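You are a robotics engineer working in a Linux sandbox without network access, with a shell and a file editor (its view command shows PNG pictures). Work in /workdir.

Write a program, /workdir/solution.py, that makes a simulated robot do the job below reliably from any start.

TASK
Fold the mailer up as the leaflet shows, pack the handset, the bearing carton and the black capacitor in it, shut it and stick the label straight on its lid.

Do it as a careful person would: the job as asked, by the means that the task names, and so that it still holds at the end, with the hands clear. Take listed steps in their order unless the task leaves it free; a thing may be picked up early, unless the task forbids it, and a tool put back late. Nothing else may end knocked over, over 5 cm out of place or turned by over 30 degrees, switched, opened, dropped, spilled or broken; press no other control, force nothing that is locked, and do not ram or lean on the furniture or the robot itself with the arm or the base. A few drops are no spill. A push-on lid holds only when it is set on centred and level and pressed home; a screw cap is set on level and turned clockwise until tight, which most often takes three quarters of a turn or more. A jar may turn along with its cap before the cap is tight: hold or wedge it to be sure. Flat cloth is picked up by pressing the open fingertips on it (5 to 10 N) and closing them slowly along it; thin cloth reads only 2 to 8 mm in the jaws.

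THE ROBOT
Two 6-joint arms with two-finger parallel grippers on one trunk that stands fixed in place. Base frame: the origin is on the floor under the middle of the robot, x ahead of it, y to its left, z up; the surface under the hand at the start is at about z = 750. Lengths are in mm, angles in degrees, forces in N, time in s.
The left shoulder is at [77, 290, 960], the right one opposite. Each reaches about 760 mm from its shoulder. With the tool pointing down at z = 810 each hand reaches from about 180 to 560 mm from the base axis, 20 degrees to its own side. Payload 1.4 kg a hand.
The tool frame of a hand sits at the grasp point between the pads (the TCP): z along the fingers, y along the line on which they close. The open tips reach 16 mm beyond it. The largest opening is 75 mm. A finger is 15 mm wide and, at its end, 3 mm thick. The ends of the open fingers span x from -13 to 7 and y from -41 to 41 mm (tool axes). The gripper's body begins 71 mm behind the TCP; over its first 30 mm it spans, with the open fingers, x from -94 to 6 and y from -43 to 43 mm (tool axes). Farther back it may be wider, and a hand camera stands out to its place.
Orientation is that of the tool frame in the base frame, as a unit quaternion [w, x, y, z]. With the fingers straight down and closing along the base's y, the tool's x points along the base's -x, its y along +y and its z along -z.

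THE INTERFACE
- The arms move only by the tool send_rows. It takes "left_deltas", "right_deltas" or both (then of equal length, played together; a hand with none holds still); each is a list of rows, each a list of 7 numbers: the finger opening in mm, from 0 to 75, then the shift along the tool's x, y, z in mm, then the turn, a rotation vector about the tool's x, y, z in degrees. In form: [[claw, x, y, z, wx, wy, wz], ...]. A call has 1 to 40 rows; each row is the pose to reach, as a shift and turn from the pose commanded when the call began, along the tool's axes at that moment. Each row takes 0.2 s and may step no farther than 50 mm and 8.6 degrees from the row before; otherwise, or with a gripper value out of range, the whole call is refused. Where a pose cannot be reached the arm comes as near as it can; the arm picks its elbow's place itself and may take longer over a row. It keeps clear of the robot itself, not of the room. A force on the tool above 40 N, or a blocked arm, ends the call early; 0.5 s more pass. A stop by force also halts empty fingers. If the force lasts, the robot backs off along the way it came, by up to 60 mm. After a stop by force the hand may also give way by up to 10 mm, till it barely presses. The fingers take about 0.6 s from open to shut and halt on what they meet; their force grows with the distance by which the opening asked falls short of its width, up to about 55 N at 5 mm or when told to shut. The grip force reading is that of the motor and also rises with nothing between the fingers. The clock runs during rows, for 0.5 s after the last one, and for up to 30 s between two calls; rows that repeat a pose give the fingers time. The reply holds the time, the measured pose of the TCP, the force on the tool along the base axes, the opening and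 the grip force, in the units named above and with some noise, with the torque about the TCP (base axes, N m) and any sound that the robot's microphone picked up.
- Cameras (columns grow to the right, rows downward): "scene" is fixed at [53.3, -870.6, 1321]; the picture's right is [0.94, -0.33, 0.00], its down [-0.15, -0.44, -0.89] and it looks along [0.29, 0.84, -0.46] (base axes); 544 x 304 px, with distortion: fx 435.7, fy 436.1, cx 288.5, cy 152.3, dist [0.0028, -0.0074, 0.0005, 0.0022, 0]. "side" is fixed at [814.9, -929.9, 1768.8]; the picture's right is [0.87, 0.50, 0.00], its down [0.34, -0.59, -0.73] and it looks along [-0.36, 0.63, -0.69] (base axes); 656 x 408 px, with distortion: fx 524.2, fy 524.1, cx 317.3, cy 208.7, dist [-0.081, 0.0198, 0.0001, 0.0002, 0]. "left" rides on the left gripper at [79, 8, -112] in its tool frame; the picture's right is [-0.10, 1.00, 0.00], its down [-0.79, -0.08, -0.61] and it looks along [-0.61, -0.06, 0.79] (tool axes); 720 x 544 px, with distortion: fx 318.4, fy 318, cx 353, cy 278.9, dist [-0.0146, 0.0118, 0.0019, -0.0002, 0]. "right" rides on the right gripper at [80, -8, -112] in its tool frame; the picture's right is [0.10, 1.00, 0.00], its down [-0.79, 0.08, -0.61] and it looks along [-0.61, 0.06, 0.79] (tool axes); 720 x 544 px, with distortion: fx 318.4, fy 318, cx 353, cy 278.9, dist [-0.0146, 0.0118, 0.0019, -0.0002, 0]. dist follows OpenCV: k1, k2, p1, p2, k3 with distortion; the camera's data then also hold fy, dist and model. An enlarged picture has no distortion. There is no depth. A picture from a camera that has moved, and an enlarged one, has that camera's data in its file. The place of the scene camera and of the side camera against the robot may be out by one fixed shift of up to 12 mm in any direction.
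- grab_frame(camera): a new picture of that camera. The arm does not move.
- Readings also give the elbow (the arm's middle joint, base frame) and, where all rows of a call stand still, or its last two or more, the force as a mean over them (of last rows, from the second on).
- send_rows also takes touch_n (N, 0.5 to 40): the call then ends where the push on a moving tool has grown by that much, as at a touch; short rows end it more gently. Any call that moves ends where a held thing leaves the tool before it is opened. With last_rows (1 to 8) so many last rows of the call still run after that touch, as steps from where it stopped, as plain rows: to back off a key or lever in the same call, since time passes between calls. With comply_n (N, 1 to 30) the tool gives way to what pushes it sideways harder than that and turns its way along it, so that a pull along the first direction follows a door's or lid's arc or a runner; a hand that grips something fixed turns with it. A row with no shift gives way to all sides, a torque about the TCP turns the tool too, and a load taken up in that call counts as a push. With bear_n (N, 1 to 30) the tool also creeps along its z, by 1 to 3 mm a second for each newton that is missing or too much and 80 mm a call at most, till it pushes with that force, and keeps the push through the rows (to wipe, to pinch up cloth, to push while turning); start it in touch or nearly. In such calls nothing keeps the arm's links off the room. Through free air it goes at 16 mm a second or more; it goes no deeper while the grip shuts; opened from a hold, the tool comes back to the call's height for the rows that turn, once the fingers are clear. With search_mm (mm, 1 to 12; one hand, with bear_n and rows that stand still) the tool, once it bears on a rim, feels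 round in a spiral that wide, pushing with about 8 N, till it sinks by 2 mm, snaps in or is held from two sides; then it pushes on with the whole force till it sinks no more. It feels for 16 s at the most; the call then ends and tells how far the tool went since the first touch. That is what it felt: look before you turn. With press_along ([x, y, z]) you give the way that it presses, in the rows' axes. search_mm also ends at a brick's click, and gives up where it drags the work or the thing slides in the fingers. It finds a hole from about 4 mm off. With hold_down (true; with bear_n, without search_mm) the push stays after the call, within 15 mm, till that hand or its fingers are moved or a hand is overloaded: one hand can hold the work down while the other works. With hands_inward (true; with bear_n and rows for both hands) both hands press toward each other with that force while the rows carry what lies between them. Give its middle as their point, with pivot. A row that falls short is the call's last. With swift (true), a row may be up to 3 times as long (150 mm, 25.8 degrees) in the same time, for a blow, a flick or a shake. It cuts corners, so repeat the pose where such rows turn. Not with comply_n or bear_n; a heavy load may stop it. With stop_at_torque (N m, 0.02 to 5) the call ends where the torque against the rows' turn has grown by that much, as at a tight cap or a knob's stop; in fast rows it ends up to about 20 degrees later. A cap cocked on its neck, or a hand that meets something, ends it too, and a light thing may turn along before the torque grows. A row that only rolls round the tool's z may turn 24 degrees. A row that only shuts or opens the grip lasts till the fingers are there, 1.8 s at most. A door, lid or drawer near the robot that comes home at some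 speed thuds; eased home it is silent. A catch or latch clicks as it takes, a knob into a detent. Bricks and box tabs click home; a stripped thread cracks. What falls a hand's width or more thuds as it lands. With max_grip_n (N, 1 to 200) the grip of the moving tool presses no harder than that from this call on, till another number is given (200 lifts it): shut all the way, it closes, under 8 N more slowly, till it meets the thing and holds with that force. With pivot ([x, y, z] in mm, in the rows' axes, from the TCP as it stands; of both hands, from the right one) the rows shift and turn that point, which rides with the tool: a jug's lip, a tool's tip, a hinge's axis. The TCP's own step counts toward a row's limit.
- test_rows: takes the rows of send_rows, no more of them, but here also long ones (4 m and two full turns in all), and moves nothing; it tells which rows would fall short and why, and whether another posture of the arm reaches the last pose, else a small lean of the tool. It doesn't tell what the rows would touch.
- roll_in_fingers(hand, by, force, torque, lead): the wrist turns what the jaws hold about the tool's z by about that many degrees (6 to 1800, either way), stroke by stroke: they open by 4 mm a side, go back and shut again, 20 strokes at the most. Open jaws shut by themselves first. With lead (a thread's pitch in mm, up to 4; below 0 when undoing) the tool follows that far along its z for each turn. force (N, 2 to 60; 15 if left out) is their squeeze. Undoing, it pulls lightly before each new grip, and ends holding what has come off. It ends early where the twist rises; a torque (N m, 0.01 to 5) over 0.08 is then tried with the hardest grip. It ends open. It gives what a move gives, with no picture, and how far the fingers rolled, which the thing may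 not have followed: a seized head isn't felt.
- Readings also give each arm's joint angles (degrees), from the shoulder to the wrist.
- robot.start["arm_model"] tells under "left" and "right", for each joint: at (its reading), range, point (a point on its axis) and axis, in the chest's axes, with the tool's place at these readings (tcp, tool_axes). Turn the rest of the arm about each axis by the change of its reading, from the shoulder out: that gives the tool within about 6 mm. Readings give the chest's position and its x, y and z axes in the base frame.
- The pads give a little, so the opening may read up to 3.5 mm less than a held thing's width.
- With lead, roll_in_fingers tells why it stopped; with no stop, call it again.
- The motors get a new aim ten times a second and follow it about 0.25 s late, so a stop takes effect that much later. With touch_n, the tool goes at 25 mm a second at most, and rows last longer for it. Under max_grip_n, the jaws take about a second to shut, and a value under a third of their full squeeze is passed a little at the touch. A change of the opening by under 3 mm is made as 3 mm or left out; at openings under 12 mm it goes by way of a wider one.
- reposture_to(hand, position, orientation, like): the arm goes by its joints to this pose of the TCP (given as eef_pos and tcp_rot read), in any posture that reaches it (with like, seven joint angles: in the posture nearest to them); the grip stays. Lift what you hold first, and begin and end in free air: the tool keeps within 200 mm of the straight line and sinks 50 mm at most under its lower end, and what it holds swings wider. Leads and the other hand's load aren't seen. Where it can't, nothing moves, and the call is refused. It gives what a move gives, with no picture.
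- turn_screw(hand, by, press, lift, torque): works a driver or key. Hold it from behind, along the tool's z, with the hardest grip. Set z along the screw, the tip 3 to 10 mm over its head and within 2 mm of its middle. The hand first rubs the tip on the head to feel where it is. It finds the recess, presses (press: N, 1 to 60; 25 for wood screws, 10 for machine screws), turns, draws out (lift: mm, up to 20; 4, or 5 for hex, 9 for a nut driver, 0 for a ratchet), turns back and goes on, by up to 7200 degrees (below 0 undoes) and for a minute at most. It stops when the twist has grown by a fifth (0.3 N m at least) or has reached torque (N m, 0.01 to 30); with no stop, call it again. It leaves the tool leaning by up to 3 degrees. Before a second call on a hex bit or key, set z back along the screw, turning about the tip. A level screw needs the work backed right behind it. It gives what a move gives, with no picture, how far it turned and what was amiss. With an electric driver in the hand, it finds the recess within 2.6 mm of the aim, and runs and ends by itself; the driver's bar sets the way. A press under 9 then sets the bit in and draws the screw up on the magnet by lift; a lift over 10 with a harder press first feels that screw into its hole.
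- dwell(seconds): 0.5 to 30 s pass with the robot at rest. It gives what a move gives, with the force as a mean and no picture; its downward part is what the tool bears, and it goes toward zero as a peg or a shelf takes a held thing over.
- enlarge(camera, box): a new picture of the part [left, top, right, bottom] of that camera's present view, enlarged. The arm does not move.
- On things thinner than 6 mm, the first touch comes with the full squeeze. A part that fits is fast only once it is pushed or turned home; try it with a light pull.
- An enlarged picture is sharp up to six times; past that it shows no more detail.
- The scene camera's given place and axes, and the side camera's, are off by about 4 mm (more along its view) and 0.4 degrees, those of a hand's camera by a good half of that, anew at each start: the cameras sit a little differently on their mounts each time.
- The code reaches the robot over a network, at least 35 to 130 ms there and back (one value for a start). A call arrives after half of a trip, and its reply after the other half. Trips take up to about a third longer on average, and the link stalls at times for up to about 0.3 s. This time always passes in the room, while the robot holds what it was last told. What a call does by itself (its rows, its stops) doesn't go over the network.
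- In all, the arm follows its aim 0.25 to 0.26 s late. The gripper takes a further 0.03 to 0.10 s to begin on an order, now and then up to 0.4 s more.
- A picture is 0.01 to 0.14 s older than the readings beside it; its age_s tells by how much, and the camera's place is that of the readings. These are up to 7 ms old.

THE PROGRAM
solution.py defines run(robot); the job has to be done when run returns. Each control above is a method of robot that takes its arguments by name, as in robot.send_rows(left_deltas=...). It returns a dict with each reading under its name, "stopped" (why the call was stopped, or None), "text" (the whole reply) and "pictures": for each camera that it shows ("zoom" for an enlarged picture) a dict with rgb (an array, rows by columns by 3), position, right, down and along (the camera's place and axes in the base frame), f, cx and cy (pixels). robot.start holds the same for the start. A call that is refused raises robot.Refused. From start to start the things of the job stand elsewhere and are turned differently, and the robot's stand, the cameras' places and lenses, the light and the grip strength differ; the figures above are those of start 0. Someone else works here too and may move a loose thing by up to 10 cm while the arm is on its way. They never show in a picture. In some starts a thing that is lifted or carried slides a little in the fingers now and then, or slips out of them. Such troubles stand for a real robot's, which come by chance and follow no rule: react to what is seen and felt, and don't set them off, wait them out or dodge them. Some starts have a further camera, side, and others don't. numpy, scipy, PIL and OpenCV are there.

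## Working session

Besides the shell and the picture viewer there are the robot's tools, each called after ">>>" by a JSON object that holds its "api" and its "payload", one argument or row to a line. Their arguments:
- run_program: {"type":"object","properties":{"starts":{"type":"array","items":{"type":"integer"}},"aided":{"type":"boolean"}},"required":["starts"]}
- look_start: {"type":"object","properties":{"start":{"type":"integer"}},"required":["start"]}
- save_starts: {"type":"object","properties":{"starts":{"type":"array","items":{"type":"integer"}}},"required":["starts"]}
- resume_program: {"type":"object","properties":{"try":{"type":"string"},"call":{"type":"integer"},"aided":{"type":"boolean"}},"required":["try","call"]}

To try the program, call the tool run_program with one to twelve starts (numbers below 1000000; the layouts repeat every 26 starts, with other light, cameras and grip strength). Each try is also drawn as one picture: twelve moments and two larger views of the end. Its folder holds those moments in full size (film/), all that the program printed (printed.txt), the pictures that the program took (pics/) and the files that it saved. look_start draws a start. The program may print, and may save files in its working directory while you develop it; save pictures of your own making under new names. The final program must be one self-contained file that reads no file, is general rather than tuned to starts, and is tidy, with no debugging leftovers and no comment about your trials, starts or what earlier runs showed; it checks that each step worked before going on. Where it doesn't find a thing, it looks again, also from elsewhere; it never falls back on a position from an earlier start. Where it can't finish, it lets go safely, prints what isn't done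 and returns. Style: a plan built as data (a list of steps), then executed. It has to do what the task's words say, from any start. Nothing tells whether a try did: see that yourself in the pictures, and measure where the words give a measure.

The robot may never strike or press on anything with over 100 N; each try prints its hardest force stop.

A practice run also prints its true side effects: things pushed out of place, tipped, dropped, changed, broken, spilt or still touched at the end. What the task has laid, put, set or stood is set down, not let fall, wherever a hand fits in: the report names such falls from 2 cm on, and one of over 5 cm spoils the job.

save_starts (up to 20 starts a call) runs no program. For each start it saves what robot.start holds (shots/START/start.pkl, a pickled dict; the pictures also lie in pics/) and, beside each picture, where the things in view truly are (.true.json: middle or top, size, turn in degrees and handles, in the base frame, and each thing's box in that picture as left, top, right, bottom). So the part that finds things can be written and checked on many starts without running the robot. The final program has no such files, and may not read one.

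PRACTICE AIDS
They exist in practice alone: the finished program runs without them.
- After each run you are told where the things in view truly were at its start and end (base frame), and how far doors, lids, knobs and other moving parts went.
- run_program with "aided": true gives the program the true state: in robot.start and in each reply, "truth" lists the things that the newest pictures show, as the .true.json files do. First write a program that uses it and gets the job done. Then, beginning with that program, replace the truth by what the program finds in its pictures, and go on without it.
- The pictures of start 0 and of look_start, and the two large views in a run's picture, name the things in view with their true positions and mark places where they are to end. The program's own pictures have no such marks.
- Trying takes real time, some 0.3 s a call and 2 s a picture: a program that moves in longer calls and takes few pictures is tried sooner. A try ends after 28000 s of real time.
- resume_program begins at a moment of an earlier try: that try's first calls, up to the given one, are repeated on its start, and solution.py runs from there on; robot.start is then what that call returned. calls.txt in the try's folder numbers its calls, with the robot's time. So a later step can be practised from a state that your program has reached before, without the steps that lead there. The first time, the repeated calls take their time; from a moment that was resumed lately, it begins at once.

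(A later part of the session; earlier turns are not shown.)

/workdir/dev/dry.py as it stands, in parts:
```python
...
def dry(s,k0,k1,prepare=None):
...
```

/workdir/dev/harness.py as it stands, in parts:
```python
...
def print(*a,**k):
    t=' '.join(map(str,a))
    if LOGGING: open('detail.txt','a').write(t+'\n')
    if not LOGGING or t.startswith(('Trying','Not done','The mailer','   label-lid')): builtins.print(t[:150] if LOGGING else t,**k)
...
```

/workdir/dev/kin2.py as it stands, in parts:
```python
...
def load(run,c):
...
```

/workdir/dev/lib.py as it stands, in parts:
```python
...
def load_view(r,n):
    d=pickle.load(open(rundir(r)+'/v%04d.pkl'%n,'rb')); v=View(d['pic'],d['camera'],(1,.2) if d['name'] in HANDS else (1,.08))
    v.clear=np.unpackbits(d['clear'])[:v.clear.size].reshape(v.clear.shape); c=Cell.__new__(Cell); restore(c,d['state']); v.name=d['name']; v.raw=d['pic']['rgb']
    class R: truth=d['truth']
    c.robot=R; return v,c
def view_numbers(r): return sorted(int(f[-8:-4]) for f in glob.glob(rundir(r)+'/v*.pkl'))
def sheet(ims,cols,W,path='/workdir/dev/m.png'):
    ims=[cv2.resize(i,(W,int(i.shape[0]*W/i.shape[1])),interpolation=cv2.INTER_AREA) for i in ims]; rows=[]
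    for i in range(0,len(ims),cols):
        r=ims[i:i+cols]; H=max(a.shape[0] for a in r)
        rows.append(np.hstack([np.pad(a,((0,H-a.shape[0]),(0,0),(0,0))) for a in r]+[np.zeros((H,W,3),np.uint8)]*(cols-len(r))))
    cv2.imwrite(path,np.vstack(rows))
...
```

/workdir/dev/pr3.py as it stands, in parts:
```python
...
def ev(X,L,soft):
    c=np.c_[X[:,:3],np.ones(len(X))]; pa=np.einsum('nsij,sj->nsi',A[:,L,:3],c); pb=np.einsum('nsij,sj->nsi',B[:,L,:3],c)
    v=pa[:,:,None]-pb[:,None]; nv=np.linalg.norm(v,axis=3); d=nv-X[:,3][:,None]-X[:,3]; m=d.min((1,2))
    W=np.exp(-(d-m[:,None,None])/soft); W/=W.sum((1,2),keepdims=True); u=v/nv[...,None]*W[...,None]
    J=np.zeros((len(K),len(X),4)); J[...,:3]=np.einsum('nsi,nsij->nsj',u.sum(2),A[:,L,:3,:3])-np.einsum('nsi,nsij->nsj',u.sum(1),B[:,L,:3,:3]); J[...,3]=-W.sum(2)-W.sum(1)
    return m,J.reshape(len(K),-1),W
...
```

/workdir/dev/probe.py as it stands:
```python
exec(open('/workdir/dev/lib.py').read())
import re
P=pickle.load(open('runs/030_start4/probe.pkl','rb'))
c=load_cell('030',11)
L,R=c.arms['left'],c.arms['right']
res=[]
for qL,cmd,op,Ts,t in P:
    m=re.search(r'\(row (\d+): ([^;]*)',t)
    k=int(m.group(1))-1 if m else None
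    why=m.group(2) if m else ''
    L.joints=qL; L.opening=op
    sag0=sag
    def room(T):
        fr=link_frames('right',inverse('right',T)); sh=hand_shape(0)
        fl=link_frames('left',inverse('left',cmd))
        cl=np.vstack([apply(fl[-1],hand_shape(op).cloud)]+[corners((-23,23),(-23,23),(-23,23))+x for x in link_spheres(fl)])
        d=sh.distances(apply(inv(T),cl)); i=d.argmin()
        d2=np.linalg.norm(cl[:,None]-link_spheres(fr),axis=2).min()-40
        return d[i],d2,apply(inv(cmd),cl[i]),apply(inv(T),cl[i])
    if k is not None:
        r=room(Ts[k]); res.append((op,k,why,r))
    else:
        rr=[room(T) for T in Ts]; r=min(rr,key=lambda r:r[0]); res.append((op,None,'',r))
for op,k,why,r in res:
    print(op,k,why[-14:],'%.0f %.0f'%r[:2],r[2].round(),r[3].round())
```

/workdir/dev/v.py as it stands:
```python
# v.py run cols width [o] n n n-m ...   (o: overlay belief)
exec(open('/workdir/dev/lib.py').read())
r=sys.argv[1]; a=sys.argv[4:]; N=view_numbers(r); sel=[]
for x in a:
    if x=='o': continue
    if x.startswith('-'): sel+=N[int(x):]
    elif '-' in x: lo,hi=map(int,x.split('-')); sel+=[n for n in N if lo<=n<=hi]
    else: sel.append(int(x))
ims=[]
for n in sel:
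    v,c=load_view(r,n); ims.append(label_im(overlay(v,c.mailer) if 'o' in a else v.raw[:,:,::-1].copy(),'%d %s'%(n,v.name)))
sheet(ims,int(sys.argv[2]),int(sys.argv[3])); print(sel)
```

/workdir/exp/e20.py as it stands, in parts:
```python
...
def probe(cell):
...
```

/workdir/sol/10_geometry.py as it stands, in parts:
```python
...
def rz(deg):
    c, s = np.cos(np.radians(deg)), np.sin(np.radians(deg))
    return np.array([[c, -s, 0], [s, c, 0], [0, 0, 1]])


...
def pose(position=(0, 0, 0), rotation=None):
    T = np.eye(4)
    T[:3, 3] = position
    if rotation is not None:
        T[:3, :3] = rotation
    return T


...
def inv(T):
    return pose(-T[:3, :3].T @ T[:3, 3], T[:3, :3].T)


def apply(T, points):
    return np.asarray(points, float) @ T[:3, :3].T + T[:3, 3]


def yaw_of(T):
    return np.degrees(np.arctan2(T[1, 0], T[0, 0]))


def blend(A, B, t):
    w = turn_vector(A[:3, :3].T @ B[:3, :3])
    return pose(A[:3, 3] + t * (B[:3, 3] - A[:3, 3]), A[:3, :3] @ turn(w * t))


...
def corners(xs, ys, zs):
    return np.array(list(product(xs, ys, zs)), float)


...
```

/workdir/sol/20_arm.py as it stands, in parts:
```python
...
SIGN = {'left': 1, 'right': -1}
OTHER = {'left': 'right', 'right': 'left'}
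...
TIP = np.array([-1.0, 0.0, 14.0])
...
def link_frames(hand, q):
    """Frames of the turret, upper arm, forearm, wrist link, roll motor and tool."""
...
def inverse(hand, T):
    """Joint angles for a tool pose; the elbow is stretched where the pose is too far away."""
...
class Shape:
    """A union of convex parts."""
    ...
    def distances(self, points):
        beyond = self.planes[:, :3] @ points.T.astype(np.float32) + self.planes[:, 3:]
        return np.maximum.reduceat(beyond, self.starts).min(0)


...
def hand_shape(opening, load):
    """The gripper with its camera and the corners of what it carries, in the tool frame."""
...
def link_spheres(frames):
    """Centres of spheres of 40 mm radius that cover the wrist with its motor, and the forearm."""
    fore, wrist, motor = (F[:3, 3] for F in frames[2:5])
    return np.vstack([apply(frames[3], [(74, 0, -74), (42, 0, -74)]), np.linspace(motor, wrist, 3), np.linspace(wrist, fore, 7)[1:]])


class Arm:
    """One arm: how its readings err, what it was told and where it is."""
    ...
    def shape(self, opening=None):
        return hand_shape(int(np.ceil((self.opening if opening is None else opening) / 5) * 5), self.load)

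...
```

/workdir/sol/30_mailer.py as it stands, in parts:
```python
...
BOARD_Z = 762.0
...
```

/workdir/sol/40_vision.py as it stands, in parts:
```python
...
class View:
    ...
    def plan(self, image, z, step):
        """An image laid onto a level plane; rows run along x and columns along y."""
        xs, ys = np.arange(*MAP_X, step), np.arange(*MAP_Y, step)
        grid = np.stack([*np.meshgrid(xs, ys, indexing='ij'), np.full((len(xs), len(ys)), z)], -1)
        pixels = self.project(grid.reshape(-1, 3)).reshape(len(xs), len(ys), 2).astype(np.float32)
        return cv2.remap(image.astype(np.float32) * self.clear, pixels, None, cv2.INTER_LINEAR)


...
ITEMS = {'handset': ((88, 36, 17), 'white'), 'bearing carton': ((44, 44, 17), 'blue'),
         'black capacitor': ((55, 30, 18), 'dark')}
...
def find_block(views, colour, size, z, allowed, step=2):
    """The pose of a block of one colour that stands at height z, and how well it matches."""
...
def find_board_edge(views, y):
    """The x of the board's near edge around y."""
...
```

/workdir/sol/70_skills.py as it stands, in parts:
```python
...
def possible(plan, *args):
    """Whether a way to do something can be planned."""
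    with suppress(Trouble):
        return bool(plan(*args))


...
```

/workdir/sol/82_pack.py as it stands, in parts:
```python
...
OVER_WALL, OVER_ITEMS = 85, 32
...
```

```bash
cd /workdir && grep -v "SOUND" runs/077_start3/detail.txt | cut -c1-250 | sed -n 1,32p; grep -n "def find_block" -B2 -A42 sol/40_vision.py; grep -n "def find_board_edge" -A48 sol/40_vision.py
```

```text
== 0 find_mailer  (call 0)
== 1 calibrate_arms  (call 0)
   [52 t55 real 74 cpu 4] M [326.8 -41.  762.8] yaw -0.1 (true [326.8 -41.  763. ] -0 tilt 0) 
== 2 survey  (call 52)
   [71 t70 real 21 cpu 2] M [326.8 -41.  762.8] yaw -0.1 (true [326.8 -41.  763. ] -0 tilt 0) 
== 3 clear_space  (call 71)
== 4 slide_to_edge  (call 71)
   MOVED 88 mailer [337. -40. 763.] -> [307. -38. 763.] yaw -98.0 tilt 0
   [103 t98 real 65 cpu 3] M [283.9 -37.9 762.8] yaw -12.1 (true [283.8 -37.  763. ] -12 tilt 0) 
== 5 tip_blank  (call 103)
   MOVED 118 mailer [294. -36. 764.] -> [290. -36. 788.] yaw -101.0 tilt 13
   [121 t110 real 24 cpu 2] M [280.3 -37.7 787. ] yaw -12.2 (true [279.8 -37.  788. ] -11 tilt 14) front 0/-5
== 6 take_wing  (call 121)
   [129 t121 real 24 cpu 0] M [280.3 -37.7 787. ] yaw -12.2 (true [280.8 -39.  786. ] -12 tilt 12) LW 27/25
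== 7 bend_front_wall  (call 129)
FAILED Trouble('the right hand has no room for its work') ['bend_front_wall:1765', 'pin_pose:1389', 'choose:959']
   [131 ] l tip(m) [188.1 102.5  13.1] miss [1.2 0.5 0.2] F [-0.9 -0.2  1.3] w 1.4
   [131 ] r tip(m) [-98.9 -72.2  34. ] miss [-0.6  0.5  1.2] F [ 1.5  1.7 -2.1] w 0.0
   [135 t122 fail] M [281.4 -37.  778.2] yaw -11.8 (true [277.8 -38.  782. ] -12 tilt 10) front 16/-1 lid 0/3 LW 27/23
Trying to lift the lid off the board: the right hand has no room for its work
   MOVED 141 mailer [284. -37. 781.] -> [277. -30. 767.] yaw -98.0 tilt 2
   [159 t145 recovered] M [266.3 -31.2 763.4] yaw -7.7 (true [266.8 -31.  767. ] -8 tilt 2) LO 0/4 LW 11/?
== 4 slide_to_edge  (call 159)
   MOVED 180 bearing carton [239. 178. 770.] -> [255. 178. 770.] yaw 86.0 tilt 0
   MOVED 182 mailer [279. -30. 767.] -> [294. -33. 768.] yaw -103.0 tilt 2
   MOVED 182 bearing carton [255. 178. 770.] -> [288. 176. 770.] yaw 84.0 tilt 0
   [195 t173 real 59 cpu 3] M [285.1 -33.9 763.3] yaw -13.6 (true [284.8 -34.  768. ] -14 tilt 2) LO 0/3 LW 11/?
== 5 tip_blank  (call 195)
FAILED Trouble("a move is out of reach: right hand would fall short: row 13 (row 13: the arm would meet the robot's body; short by 9.0 mm and 2.0 degrees; no clear posture reaches the last pose from here)") ['tip_blank:1728', 'come_down:1369', 'appro
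   [198 ] l tip(m) [ 91.3 105.2 196. ] miss [ 0.4 -0.7  0.8] F [-1.5  1.4 -0.8] w 0.0
   [198 ] r tip(m) [ 129.  -339.5  202.1] miss [-0.1 -1.1 -0.3] F [-1.9  0.5 -0.4] w 0.0
   [202 t177 fail] M [285.1 -33.9 763.3] yaw -13.6 (true [284.8 -34.  768. ] -14 tilt 2) LO 0/3 LW 11/11
292-
293-
294:def find_block(views, colour, size, z, allowed, step=2):
295-    """The pose of a block of one colour that stands at height z, and how well it matches."""
296-    outline = 'thing' if size[2] else colour
297-    seen = np.maximum(sum(v.plan(v.clear, z + 0.7 * size[2], step) for v in views), 1)
298-    shape, tone = (sum(v.plan(getattr(v, kind), z + 0.7 * size[2], step) for v in views) / seen for kind in (outline, colour))
299-    mask = cv2.morphologyEx((shape > 0.6).astype(np.uint8), cv2.MORPH_OPEN, np.ones((2, 2)))
300-    best = (None, 0.0)
301-    for image in (mask, cv2.morphologyEx((tone > 0.4).astype(np.uint8), cv2.MORPH_CLOSE, np.ones((5, 5)))):
302-        for contour in cv2.findContours(image, cv2.RETR_EXTERNAL, cv2.CHAIN_APPROX_SIMPLE)[0]:
303-            (column, row), _, _ = cv2.minAreaRect(contour)
304-            x, y = MAP_X[0] + row * step, MAP_Y[0] + column * step
305-            if not (0.4 < cv2.contourArea(contour) * step ** 2 / (size[0] * size[1]) < 2.5 and allowed(x, y)):
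306-                continue
307-            if tone[cv2.drawContours(np.zeros_like(image), [contour], 0, 1, -1) > 0].mean() > 0.3:
308-                place = lambda p: pose((p[0], p[1], z), rz(p[2]))
309-                score = lambda p: match_solid(views, outline, solid_of(size, place(p)))
310-                found, value = climb(score, max(((x, y, yaw) for yaw in range(-90, 90, 10)), key=score), (4, 4, 6), 5)
311-                if value > best[1]:
312-                    best = (place(found), value)
313-    return best
314-
315-
316-def refind_block(views, size, T):
317-    """The pose of a block that is about where it should be, and how well it matches."""
318-    place = lambda p: T @ pose((p[0], p[1], 0), rz(p[2]))
319-    score = lambda p: match_solid(views, 'thing', solid_of(size, place(p)))
320-    found, value = climb(score, max(product(range(-16, 17, 8), range(-16, 17, 8), (-14, 0, 14)), key=score), (4, 4, 6), 5)
321-    return place(found), value
322-
323-
324-def find_board_end(view):
325-    """The farthest y at which the board is seen."""
326-    return MAP_Y[0] + 3 * np.flatnonzero(view.plan(view.board, BOARD_Z, 3).sum(0) > 20).max(initial=0)
327-
328-
329-def find_board_edge(views, y):
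330-    """The x of the board's near edge around y."""
331-    found = []
332-    for view in views:
333-        board, clear = view.plan(view.board, BOARD_Z, 1.5), view.plan(view.clear & ~view.card, BOARD_Z, 1.5)
334-        columns = slice(int((y - 300 - MAP_Y[0]) / 1.5), int((y + 300 - MAP_Y[0]) / 1.5))
335-        board, clear = board[:, columns], clear[:, columns]
336-        rise = cv2.filter2D(board, -1, np.r_[-np.ones(6), 0, np.ones(6)][:, None]) / 6
329:def find_board_edge(views, y):
330-    """The x of the board's near edge around y."""
331-    found = []
332-    for view in views:
333-        board, clear = view.plan(view.board, BOARD_Z, 1.5), view.plan(view.clear & ~view.card, BOARD_Z, 1.5)
334-        columns = slice(int((y - 300 - MAP_Y[0]) / 1.5), int((y + 300 - MAP_Y[0]) / 1.5))
335-        board, clear = board[:, columns], clear[:, columns]
336-        rise = cv2.filter2D(board, -1, np.r_[-np.ones(6), 0, np.ones(6)][:, None]) / 6
337-        rise *= cv2.erode(clear, np.ones((13, 1))) > 0.99
338-        rise *= np.cumsum(board, axis=0) < 8
339-        found += [row for row, value in zip(rise.argmax(0), rise.max(0)) if value > 0.8]
340-    return MAP_X[0] + 1.5 * (np.median(found) + 0.5) if len(found) > 40 else None
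```

```bash
cd /workdir && python3 dev/v.py 077_start20 3 520 53-70
```

```text
[53, 54, 57, 60, 63, 66, 69, 70]
```

View /workdir/dev/m.png

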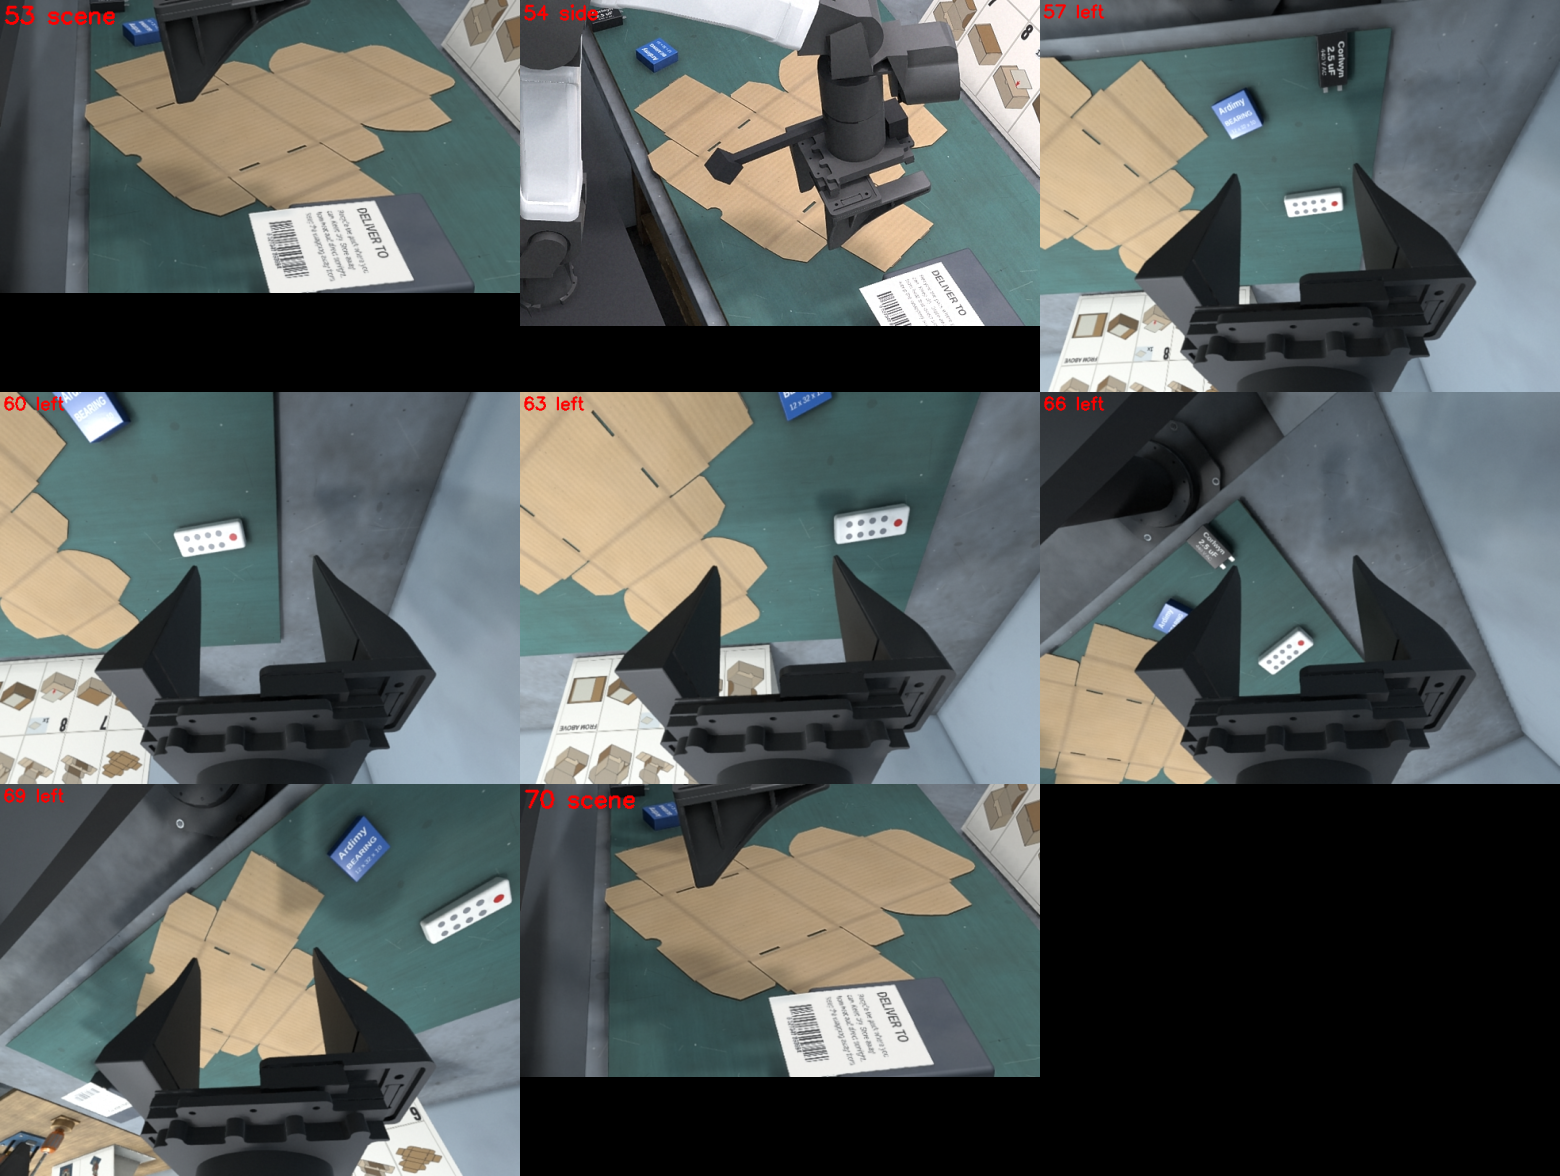

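```bash
cd /workdir && sed -n 1,130p sol/40_vision.py; sed -n 268,293p sol/40_vision.py
```

```text
# ---------------------------------------------------------------------------- pictures

BOARD_TINT = np.array([-0.29, 0.07])    # log(red / green), log(green / blue)
MAP_X, MAP_Y = (60, 900), (-620, 620)


def camera_pose(picture):
    axes = np.array([picture['right'], picture['down'], picture['along']]).T
    return pose(picture['position'], Rotation.from_matrix(axes).as_matrix())


class View:
    """A picture, its camera, and which pixels show card, board, white, blue and black."""

    def __init__(self, picture, camera=None, doubt=(1.0, 0.2)):
        self.camera = camera_pose(picture) if camera is None else camera
        self.doubt = doubt
        self.focal = np.array([picture['f'], picture.get('fy', picture['f'])])
        self.centre = np.array([picture['cx'], picture['cy']])
        self.lens = picture.get('dist', np.zeros(5))
        self.rgb = cv2.GaussianBlur(picture['rgb'].astype(np.float32), (0, 0), 0.7)
        self.size = np.array(self.rgb.shape[1::-1])
        self.clear = np.ones(self.rgb.shape[:2], np.uint8)
        logs = np.log(self.rgb + 4)
        tint = logs[..., :2] - logs[..., 1:]
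        bright = self.rgb[..., 1]
        green = (tint[..., 0] < -0.18) & (abs(tint[..., 1] - BOARD_TINT[1]) < 0.17) & (bright > 50)
        level = 108.0
        if green.mean() > 0.02:
            tint -= np.median(tint[green], axis=0) - BOARD_TINT
            level = np.median(bright[green])
        a, b = tint[..., 0], tint[..., 1]
        brown = (a + b > 0.22) & (a > 0)
        self.card = brown & (bright > 0.4 * level)
        self.board = (a < -0.15) & (abs(b - BOARD_TINT[1]) < 0.2) & (bright > 0.35 * level)
        self.white = (abs(a) < 0.13) & (abs(a + b) < 0.2) & (bright > 1.35 * level)
        self.blue = b < -0.2
        self.thing = ~self.board & ~(brown & (bright > 0.22 * level))
        self.dark = (bright < 0.8 * level) & self.thing & ~self.blue

    def project(self, points):
        """Pixels of points in the base frame; far off the picture for what is out of sight."""
        local = apply(inv(self.camera), points)
        x, y = (local[..., :2] / np.maximum(local[..., 2:], 5)).clip(-2, 2).T
        k1, k2, p1, p2 = self.lens[:4]
        r2 = x * x + y * y
        radial = 1 + k1 * r2 + k2 * r2 * r2
        bent = np.array([x * radial + 2 * p1 * x * y + p2 * (r2 + 2 * x * x),
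                         y * radial + p1 * (r2 + 2 * y * y) + 2 * p2 * x * y]).T
        return bent * self.focal + self.centre

    def sample(self, image, pixels):
        return map_coordinates(image, [pixels[..., 1], pixels[..., 0]], order=1, output=np.float32)

    def sees(self, points):
        return self.sample(self.clear, self.project(points)) > 0.99

    def hide(self, solids):
        """Leave out what these convex solids cover."""
        for solid in solids:
            if apply(inv(self.camera), solid)[:, 2].min() > 12:
                hull = cv2.convexHull(self.project(solid).round().astype(np.int32))
                cv2.fillConvexPoly(self.clear, hull, 0)
                cv2.polylines(self.clear, [hull], True, 0, 5)

    def plan(self, image, z, step):
        """An image laid onto a level plane; rows run along x and columns along y."""
        xs, ys = np.arange(*MAP_X, step), np.arange(*MAP_Y, step)
        grid = np.stack([*np.meshgrid(xs, ys, indexing='ij'), np.full((len(xs), len(ys)), z)], -1)
        pixels = self.project(grid.reshape(-1, 3)).reshape(len(xs), len(ys), 2).astype(np.float32)
        return cv2.remap(image.astype(np.float32) * self.clear, pixels, None, cv2.INTER_LINEAR)


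def find_blank(views, yaws, step=5):
    """The rough place of the flat blank, from matching its shape to what looks like card."""
    evidence = sum(v.plan(v.card * 1.0 - v.board, BOARD_Z, step) for v in views).clip(-1, 1)
    half = 330 // step
    best = (-np.inf, None)
    for yaw in yaws:
        shape = np.zeros((2 * half + 1, 2 * half + 1), np.uint8)
        for outline in OUTLINES.values():
            cells = (outline @ rz(yaw).T)[:, 1::-1] / step + half
            cv2.fillPoly(shape, [cells.round().astype(np.int32)], 1)
        template = 2.0 * shape - cv2.dilate(shape, np.ones((9, 9)))
        scores = cv2.filter2D(evidence, -1, template.astype(np.float32), borderType=cv2.BORDER_CONSTANT) / shape.sum()
        i, j = np.unravel_index(scores.argmax(), scores.shape)
        if scores[i, j] > best[0]:
            best = (scores[i, j], lying(MAP_X[0] + i * step, MAP_Y[0] + j * step, yaw))
    return best[1] if best[0] > 0.2 else None


def expected_edges(view, mailer):
    """The mailer's edges that a view should show: points, pixels, outward normals, panel, card behind."""
    eye = view.camera[:3, 3]
    points, beyond, panels = [], [], []
    for k, (name, T) in enumerate(mailer.poses.items()):
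        local, outward = panel_edges(name)
        facing = unit(apply(inv(T), eye) - local.mean(0))[2]
        if abs(facing) > 0.1:
            local = local + UP * np.sign(facing) * CARD / 2
            points.append(apply(T, local))
            beyond.append(apply(T, local + 3.5 * outward))
            panels.append(np.full(len(local), k))
    points, beyond, panels = np.vstack(points), np.vstack(beyond), np.concatenate(panels)
    keep = view.sees(points)
    points, beyond, panels = points[keep], beyond[keep], panels[keep]
    index = np.arange(len(points))
    faces = np.array([T[:3, 2] for T in mailer.poses.values()])
    shares = mailer.hits(eye, points)
    shares[panels, index] = np.inf
    behind = mailer.hits(eye, beyond)
    backed = np.isfinite(behind.min(0))
    alike = abs((faces[behind.argmin(0)] * faces[panels]).sum(1)) > 0.9
    keep = (shares.min(0) > 0.992) & ~(backed & alike)
    pixels = view.project(points)
    along = view.project(points + np.cross(beyond - points, faces[panels]) / 3.5) - pixels
    normals = along[:, ::-1] * (1, -1) / (np.linalg.norm(along, axis=1)[:, None] + 1e-9)
    normals *= np.sign(((view.project(beyond) - pixels) * normals).sum(1))[:, None]
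    return [part[keep] for part in (points, pixels, normals, panels, backed)]


def edge_strengths(view, pixels, normals, backed, offsets):
    """How much each spot along each normal looks like the edge of a panel."""
    spots = pixels[:, None] + offsets[None, :, None] * normals[:, None]
    ahead = normals[:, None] * 0.75
    jump = [view.sample(view.rgb[..., c], spots + ahead) - view.sample(view.rgb[..., c], spots - ahead) for c in range(3)]
    inner = view.sample(view.card, spots - 4 * ahead) > 0.5
    outer = view.sample(view.card, spots + 4 * ahead) > 0.5
    clear = view.sample(view.clear, spots + 4 * ahead) > 0.99
    return np.linalg.norm(jump, axis=0) * (inner & clear & (outer == backed[:, None]))
WALL_GAP = 150      # a wall may stand so far beyond the board's left end


def solid_of(size, T):
    """The corners of a block that stands on this pose."""
    return apply(T, corners((-size[0] / 2, size[0] / 2), (-size[1] / 2, size[1] / 2), (0, size[2])))


def match_solid(views, colour, solid):
    """How well the outline of a convex solid parts its colour from the rest, from 0 to 1."""
    scores = []
    for view in views:
        hull = cv2.convexHull(view.project(solid).astype(np.float32))[:, 0]
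        sides = np.roll(hull, -1, 0) - hull
        lengths = np.linalg.norm(sides, axis=1) + 1e-6
        outward = sides[:, ::-1] * (1, -1) / lengths[:, None]
        spots = hull[:, None, None] + np.linspace(0.1, 0.9, 9)[:, None, None] * sides[:, None, None]
        across = np.array([0.7, 1.5, 3, 5])[:, None] * outward[:, None, None]
        image = getattr(view, colour)
        clear = view.sample(view.clear, spots + across) * view.sample(view.clear, spots - across)
        contrast = (view.sample(image, spots - across) - view.sample(image, spots + across)) * clear
        scores.append([(contrast.mean((1, 2)) @ lengths) / lengths.sum(), (clear.mean((1, 2)) @ lengths) / lengths.sum()])
    contrast, seen = np.sum(scores, axis=0)
    return contrast / max(seen, 0.8)
```

```bash
cd /workdir && cat > dev/f1.py <<'E'
exec(open('/workdir/dev/lib.py').read())
r='077_start20'; V=[]
for n in (57,60,63,66,69):
    v,c=load_view(r,n); V.append(v); e=find_board_edge(V,60)
    c.edge=c.edge or e
    print(n,e,c.end,[(nm[:4],None if T is None else T[:2,3],round(m,2)) for nm,(size,col) in ITEMS.items() for T,m in [find_block(V,col,size,BOARD_Z,lambda x,y:x>220 and y<310)]])
seen=np.maximum(sum(v.plan(v.clear,775,2) for v in V),1)
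ims=[cv2.cvtColor((255*sum(v.plan(getattr(v,k),775,2) for v in V)/seen).clip(0,255).astype(np.uint8),cv2.COLOR_GRAY2BGR) for k in ('thing','black')]
sheet(ims,2,700)
E
python3 dev/f1.py
```

```text
57 240.75 240.0 [('hand', array([456.4, 211.3]), np.float32(0.82)), ('bear', array([311.1, 127.6]), np.float32(0.76)), ('blac', array([538.1, -48.6]), np.float32(0.34))]
60 242.25 298 [('hand', array([456.1, 213.1]), np.float32(0.79)), ('bear', array([310.5, 129.8]), np.float32(0.69)), ('blac', array([538.4, -48.9]), np.float32(0.2))]
63 242.25 301 [('hand', array([455.9, 212.2]), np.float32(0.8)), ('bear', array([311.2, 129.4]), np.float32(0.68)), ('blac', array([ 650.1, -164.9]), np.float32(0.12))]
66 242.25 301 [('hand', array([456. , 212.6]), np.float32(0.78)), ('bear', array([311.1, 129.7]), np.float32(0.71)), ('blac', array([ 650.1, -164.9]), np.float32(0.12))]
69 242.25 301 [('hand', array([455.9, 211.7]), np.float32(0.75)), ('bear', array([311.2, 128.2]), np.float32(0.66)), ('blac', array([ 356.3, -317.7]), np.float32(0.36))]Traceback (most recent call last):
  File "/workdir/dev/f1.py", line 8, in <module>
    ims=[cv2.cvtColor((255*sum(v.plan(getattr(v,k),775,2) for v in V)/seen).clip(0,255).astype(np.uint8),cv2.COLOR_GRAY2BGR) for k in ('thing','black')]
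                           ~~~^^^^^^^^^^^^^^^^^^^^^^^^^^^^^^^^^^^^^^^
  File "/workdir/dev/f1.py", line 8, in <genexpr>
    ims=[cv2.cvtColor((255*sum(v.plan(getattr(v,k),775,2) for v in V)/seen).clip(0,255).astype(np.uint8),cv2.COLOR_GRAY2BGR) for k in ('thing','black')]
                                      ~~~~~~~^^^^^
AttributeError: 'View' object has no attribute 'black'
```

View /workdir/dev/m.png

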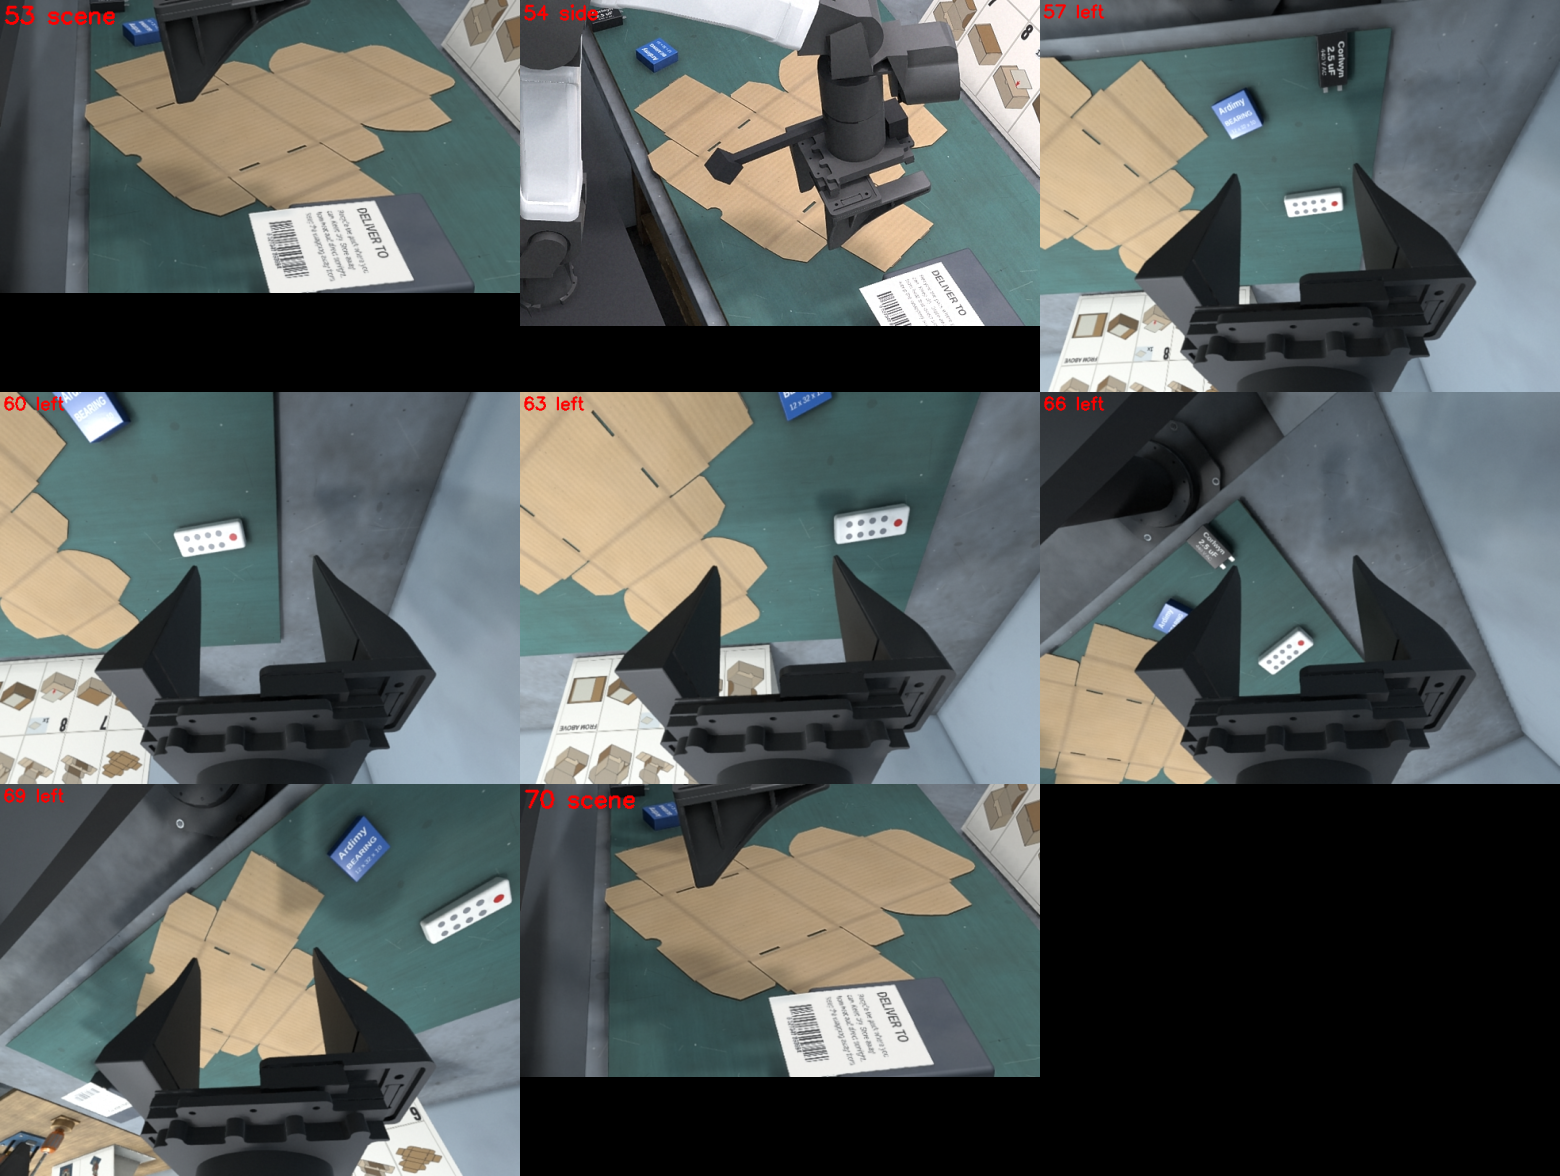

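```bash
cd /workdir && python3 - <<'E'
exec(open('/workdir/dev/pr3.py').read().split("if __name__")[0])
X,L=pickle.load(open('dev/sph1.pkl','rb')); m,J,W=ev(X,L,.3); use=(W[K==1].sum((0,1))+W[K==1].sum((0,2)))
for l,x,u in sorted(zip(L,X.tolist(),use)): print(l,np.round(x),round(u))
print(np.percentile(m[K==1],[0,2,10,50,90,98,100]))
E
cat > dev/f2.py <<'E'
exec(open('/workdir/dev/dry.py').read().split("if __name__")[0])
v,c=load_view('077_start22',view_numbers('077_start22')[-3]); print(c.edge,c.end,{n:(T[:2,3],round(yaw_of(T))) for n,T in c.items.items()})
VERBOSE=True
n='black capacitor'
print(possible(plan_transfer,c,n,c.items[n],pose((400,420,762),rz(90)),OVER_ITEMS))
E
python3 dev/f2.py; sed -n 255,268p sol/40_vision.py
```

```text
3180 687
1 [ -9. -13. 256.  36.] 0
1 [ 11.  12. 119.  47.] 2
1 [ 37. -21. 211.  31.] 4
2 [258. -46.  54.   6.] 33
2 [262. -58.  90.   5.] 39
2 [262. -60.  46.   2.] 27
3 [-23. -33. -30.  10.] 44
3 [-11. -22. -89.   7.] 42
3 [ 11. -21. -85.   7.] 29
3 [ 30. -23. -80.   5.] 35
3 [  52.  -14. -104.    6.] 44
3 [ 68. -21. -44.  11.] 68
3 [ 68. -25. -84.   6.] 44
3 [ 76.  15. -96.  11.] 37
3 [  77.  -17. -108.    3.] 34
3 [ 80. -42. -67.   1.] 30
3 [ 80.  28. -69.  12.] 32
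3 [ 86. -25. -69.   6.] 73
3 [ 87. -16. -93.   7.] 86
3 [  89.    6. -117.    4.] 49
3 [ 93. -39. -89.   1.] 53
3 [  95.   45. -122.    4.] 36
3 [103.  -9. -45.   5.] 57
3 [106.   6. -93.   2.] 50
4 [  3.   3. -48.   4.] 18
4 [  6. -23. -41.   7.] 68
5 [-112.  -40.  -64.    1.] 14
5 [-109.   22.  -78.    4.] 34
5 [-97. -37. -71.   1.] 12
5 [-96. -55. -51.   5.] 36
5 [  3. -82. -58.   1.] 9
5 [ 11. -70. -62.   3.] 29
5 [  32.  -19. -129.    4.] 34
5 [  88.   -2. -123.    8.] 59
5 [ 100.   17. -109.    6.] 36
6 [-87.  47. -36.   5.] 34
6 [-33.  40. -24.   7.] 18
7 [-62. -54. -54.   4.] 25
[-7.3 -5.6 -2.3  0.4  4.5 14.1 30.1]
351.75 451 {'handset': (array([499.5, 400. ]), -72), 'bearing carton': (array([412.2, 365.8]), -90), 'black capacitor': (array([545.5, 312. ]), -46)}
     l h0 l0 s-46 r30 m19 | h0 l0 s-46 r16 m25 | h0 l0 s90 r27 m45 | h0 l0 s90 r16 m51
True
            out += [off[:3, 3] / 0.8, np.degrees((off - off.T)[[2, 0, 1], [1, 2, 0]]) / 2 / 0.15]
        return np.concatenate(out)

    start = np.r_[blank[:2, 3], yaw_of(blank), arms['left'].errors, arms['right'].errors]
    x = least_squares(misfit, start, loss='soft_l1', f_scale=2, max_nfev=25).x
    return lying(*x[:3]), np.median(abs(misfit(x)[34:]))


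ITEMS = {'handset': ((88, 36, 17), 'white'), 'bearing carton': ((44, 44, 17), 'blue'),
         'black capacitor': ((55, 30, 18), 'dark')}
LABEL, LABEL_Z = 100.0, BOARD_Z + 75
FEEDER = ((-27, 93), (-59, 59), (-75, -0.5))    # as seen from the label's middle
BOARD_DEPTH = 440
WALL_GAP = 150      # a wall may stand so far beyond the board's left end
```

```bash
cd /workdir && cat > dev/pr9.py <<'E'
exec(open('/workdir/dev/pr3.py').read().split("if __name__")[0])
def model(P,layout):
    X=[];L=[];D=[]
    for i,(l,kind) in enumerate(layout):
        x,y,z,r=P[i]
        for s in ((1,-1) if kind else (0,)):
            X.append((x,s*y,z,r)); L.append(l if l<6 or s>0 else 7); d=np.zeros((4,len(P),4)); d[:,i]=np.diag([1,s,1,1]); D.append(d.reshape(4,-1))
    return np.array(X,float),np.array(L),np.vstack(D)
rows=[(1,0,0,0,264,45),(2,0,90,0,60,36),(2,0,140,0,60,36),(2,0,190,0,60,36),(2,0,245,0,60,45),
 (3,0,-5,0,-55,38),(3,0,35,0,-74,38),(3,1,80,15,-60,28),(3,1,80,15,-95,28),(4,0,0,0,-45,36),
 (5,1,-85,30,-78,28),(5,1,-44,35,-80,26),(5,1,-5,40,-78,26),(5,0,35,0,-112,20),(5,0,82,0,-112,28),(6,1,-55,8,-50,22),(6,1,-22,6,-42,22),(6,1,-12,3,-15,16),(6,1,-2,2,6,10)]
layout=[r[:2] for r in rows]; P0=np.array([r[2:] for r in rows],float); P=P0.copy()
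for prior in (.5,):
  for soft in np.geomspace(6,1,25):
    X,L,D=model(P,layout); m,J,W=ev(X,L,soft); J=J@D; r=np.where(K==1,m,np.minimum(m-1,0)); w=((K==1)|(m<1))/(1+(r/10)**2)
    P=P-np.linalg.solve(J.T*w@J+(prior+1)*np.eye(P.size),J.T*w@r+prior*(P-P0).ravel()).reshape(P.shape)
X,L,D=model(P,layout); m,J,W=ev(X,L,.3)
for l,p in zip(layout,P): print(l,p.round())
print('boundary',np.percentile(m[K==1],[0,2,10,25,50,75,90,98,100]),'free',np.percentile(m[K==0],[0,.5,1,2]))
pickle.dump((layout,P),open('/workdir/dev/sph9.pkl','wb'))
E
time OMP_NUM_THREADS=2 python3 dev/pr9.py; cat exp/probe.py | head -50
```

```text
3180 687
(1, 0) [  1.   0. 254.  49.]
(2, 0) [90.  0. 68. 26.]
(2, 0) [158.   0.  64.  11.]
(2, 0) [182.   0.  59.  24.]
(2, 0) [260.   0.  58.  37.]
(3, 0) [ 10.   0. -51.  27.]
(3, 0) [ 55.   0. -85.  23.]
(3, 1) [ 91.  15. -53.  13.]
(3, 1) [  96.   17. -100.    8.]
(4, 0) [ -4.   0. -28.  19.]
(5, 1) [-95.  46. -66.   6.]
(5, 1) [-60.  50. -79.   6.]
(5, 1) [ -7.  57. -67.   5.]
(5, 0) [  37.    0. -115.    8.]
(5, 0) [  96.    0. -119.    9.]
(6, 1) [-62.  26. -31.   5.]
(6, 1) [-26.  13. -37.   4.]
(6, 1) [ -6.  19. -21.   4.]
(6, 1) [-5. 13. 14.  6.]
boundary [-15.4  -9.1  -4.6  -1.6   1.4   4.9   9.6  18.   29.9] free [-55.3 -32.6 -24.  -11.6]
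def run(robot):
    import pickle,time
    cell=Cell(robot); A=cell.arms; rng=np.random.default_rng(int(abs(robot.start['left_eef_pos'][0])*100)); out=[]
    def sample(h,lo,hi):
        while True:
            T=at(rng.uniform(lo,hi),aim(rng.uniform(-180,180),rng.uniform(0,75),rng.uniform(-180,180)))
            q=inverse(h,T)
            if joint_margin(q)>4 and apply(T,hand_shape(0,()).vertices)[:,2].min()>760: return T
    def ok(h,T): return joint_margin(inverse(h,T))>2
    for n in range(700):
        h=HANDS[n%2]; o=OTHER[h]; body=n%7<2; w={k:float(rng.choice([0,0,0,40,75])) for k in HANDS}
        for _ in range(2000):
            if body:
                To=at((330,400*SIGN[o],950),aim(0,10,0)); E=sample(h,(150,-200,765),(330,250,980)); d=unit(rng.normal((1,.3*SIGN[h],.5),.4))
                if apply(E,hand_shape(0,()).vertices)[:,0].min()>150: continue
            else:
                To=sample(o,(260,-170,765),(540,200,930)); p=apply(To,TIP); E=sample(h,p-(90,70,60),p+(90,70,60)); d=unit(rng.normal((0,SIGN[h],.1),.4))
                if np.linalg.norm(apply(E,WRIST)-apply(To,WRIST))>rng.uniform(120,300): continue
            P=[pose(d*4.5*(37-k))@E for k in range(38)]
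            if all(ok(h,T) for T in P[::6]): break
        park_=lambda k:at((330,300*SIGN[k],980),aim(0,0,0))
        rows={h+'_deltas':[A[h].row_to(T,w[h]) for T in [park_(h),P[0]]+P],o+'_deltas':[A[o].row_to(T,w[o]) for T in [park_(o)]+[To]*39]}
        try: t=robot.test_rows(**rows)['text']
        except robot.Refused as e: t='REFUSED '+str(e)
        out.append((h,P,To,w,t))
    pickle.dump(out,open('probe.pkl','wb')); print(len(out))
real	0m4.739s
user	0m6.841s
sys	0m0.640s
```

```bash
cd /workdir && cat > dev/pr10.py <<'E'
exec(open('/workdir/dev/lib.py').read())
S=pickle.load(open('/workdir/dev/probe.pkl','rb')); D=[]
for h,P,To,w,k,why in S:
    o=OTHER[h]
    if np.linalg.norm(apply(To,TIP)-(330,400*SIGN[o],950))<1 or 'other arm' not in why: continue
    D.append((h,blend(P[k-1],P[k],.5),To,w))
def motor_box(x0,x1,y,z0,z1): return Shape([corners((x0,x1),(-y,y),(z0,z1))])
def parts(h,T,w,box,hand):
    F=link_frames(h,inverse(h,T)); return [(F[5],hand(int(np.ceil(w/5)*5))),(F[3],box),(F[2],FORE)]
FORE=Shape([corners((60,275),(-28,28),(35,88))])
def dist(A,B):
    out=[]
    for a,b in ((A,B),(B,A)):
        for i,(T,s) in enumerate(a):
            for j,(U,t) in enumerate(b): out.append((s.distances(apply(inv(T)@U,t.cloud)).min(),*sorted((i,j))))
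    return min(out)
def cur(h,T,To,w):
    a,b=Arm(h),Arm(OTHER[h]); F=link_frames(h,inverse(h,T)); G=link_frames(OTHER[h],inverse(OTHER[h],To))
    sa,sb=link_spheres(F),link_spheres(G); ha,hb=a.shape(w[h]),b.shape(w[OTHER[h]])
    return min((ha.distances(apply(inv(F[5])@G[5],hb.cloud)).min(),0,0),(ha.distances(apply(inv(F[5]),sb)).min()-40,0,1),(hb.distances(apply(inv(G[5]),sa)).min()-40,0,1),(np.linalg.norm(sa[:,None]-sb,axis=2).min()-80,1,1))
R=np.array([cur(*d) for d in D]); Q=[0,2,10,25,50,75,90,98,100]
print('all',np.percentile(R[:,0],Q))
for k in ((0,0),(0,1),(1,1)):
    m=(R[:,1:]==k).all(1); print(k,m.sum(),np.percentile(R[m,0],Q))
box=motor_box(-25,98,28,-45,-105)
R=np.array([dist(parts(h,T,w[h],box,lambda o:hand_shape(o,())),parts(OTHER[h],To,w[OTHER[h]],box,lambda o:hand_shape(o,()))) for h,T,To,w in D])
print('boxes',np.percentile(R[:,0],Q))
for k in ((0,0),(0,1),(1,1),(0,2),(1,2),(2,2)):
    m=(R[:,1:]==k).all(1)
    if m.any(): print(k,m.sum(),np.percentile(R[m,0],Q))
E
time python3 dev/pr10.py
```

```text
all [-38.9 -30.4 -26.  -21.9 -16.2 -11.5  -3.8   5.9  26.7]
(0, 0) 136 [-26.4 -24.8 -21.4 -15.  -13.7  -8.4  -3.7   3.3  17.5]
(0, 1) 325 [-38.9 -32.7 -27.7 -23.1 -17.6 -11.2  -2.6   9.5  26.7]
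(1, 1) 226 [-30.8 -29.  -25.2 -21.7 -17.4 -13.7  -8.2   0.1   7.9]
boxes [-27.1 -24.1 -18.6 -14.7 -11.7  -6.    0.9  11.9  37.2]
(0, 0) 379 [-27.1 -24.8 -20.1 -14.8 -13.8  -9.   -2.7   4.8  37.2]
(0, 1) 200 [-27.1 -22.4 -18.4 -14.5  -8.   -2.6   7.3  13.8  21.9]
(1, 1) 84 [-17.4 -16.7 -14.9 -11.6  -9.5  -7.2  -4.3   4.    6.8]
(0, 2) 3 [-3.6 -3.6 -3.6 -3.5 -3.5  2.3  5.7  7.6  8. ]
(1, 2) 21 [-10.5  -8.9  -5.9  -2.6   0.8   7.4   8.5  11.6  13.4]
real	0m1.972s
user	0m1.852s
sys	0m0.062s
```

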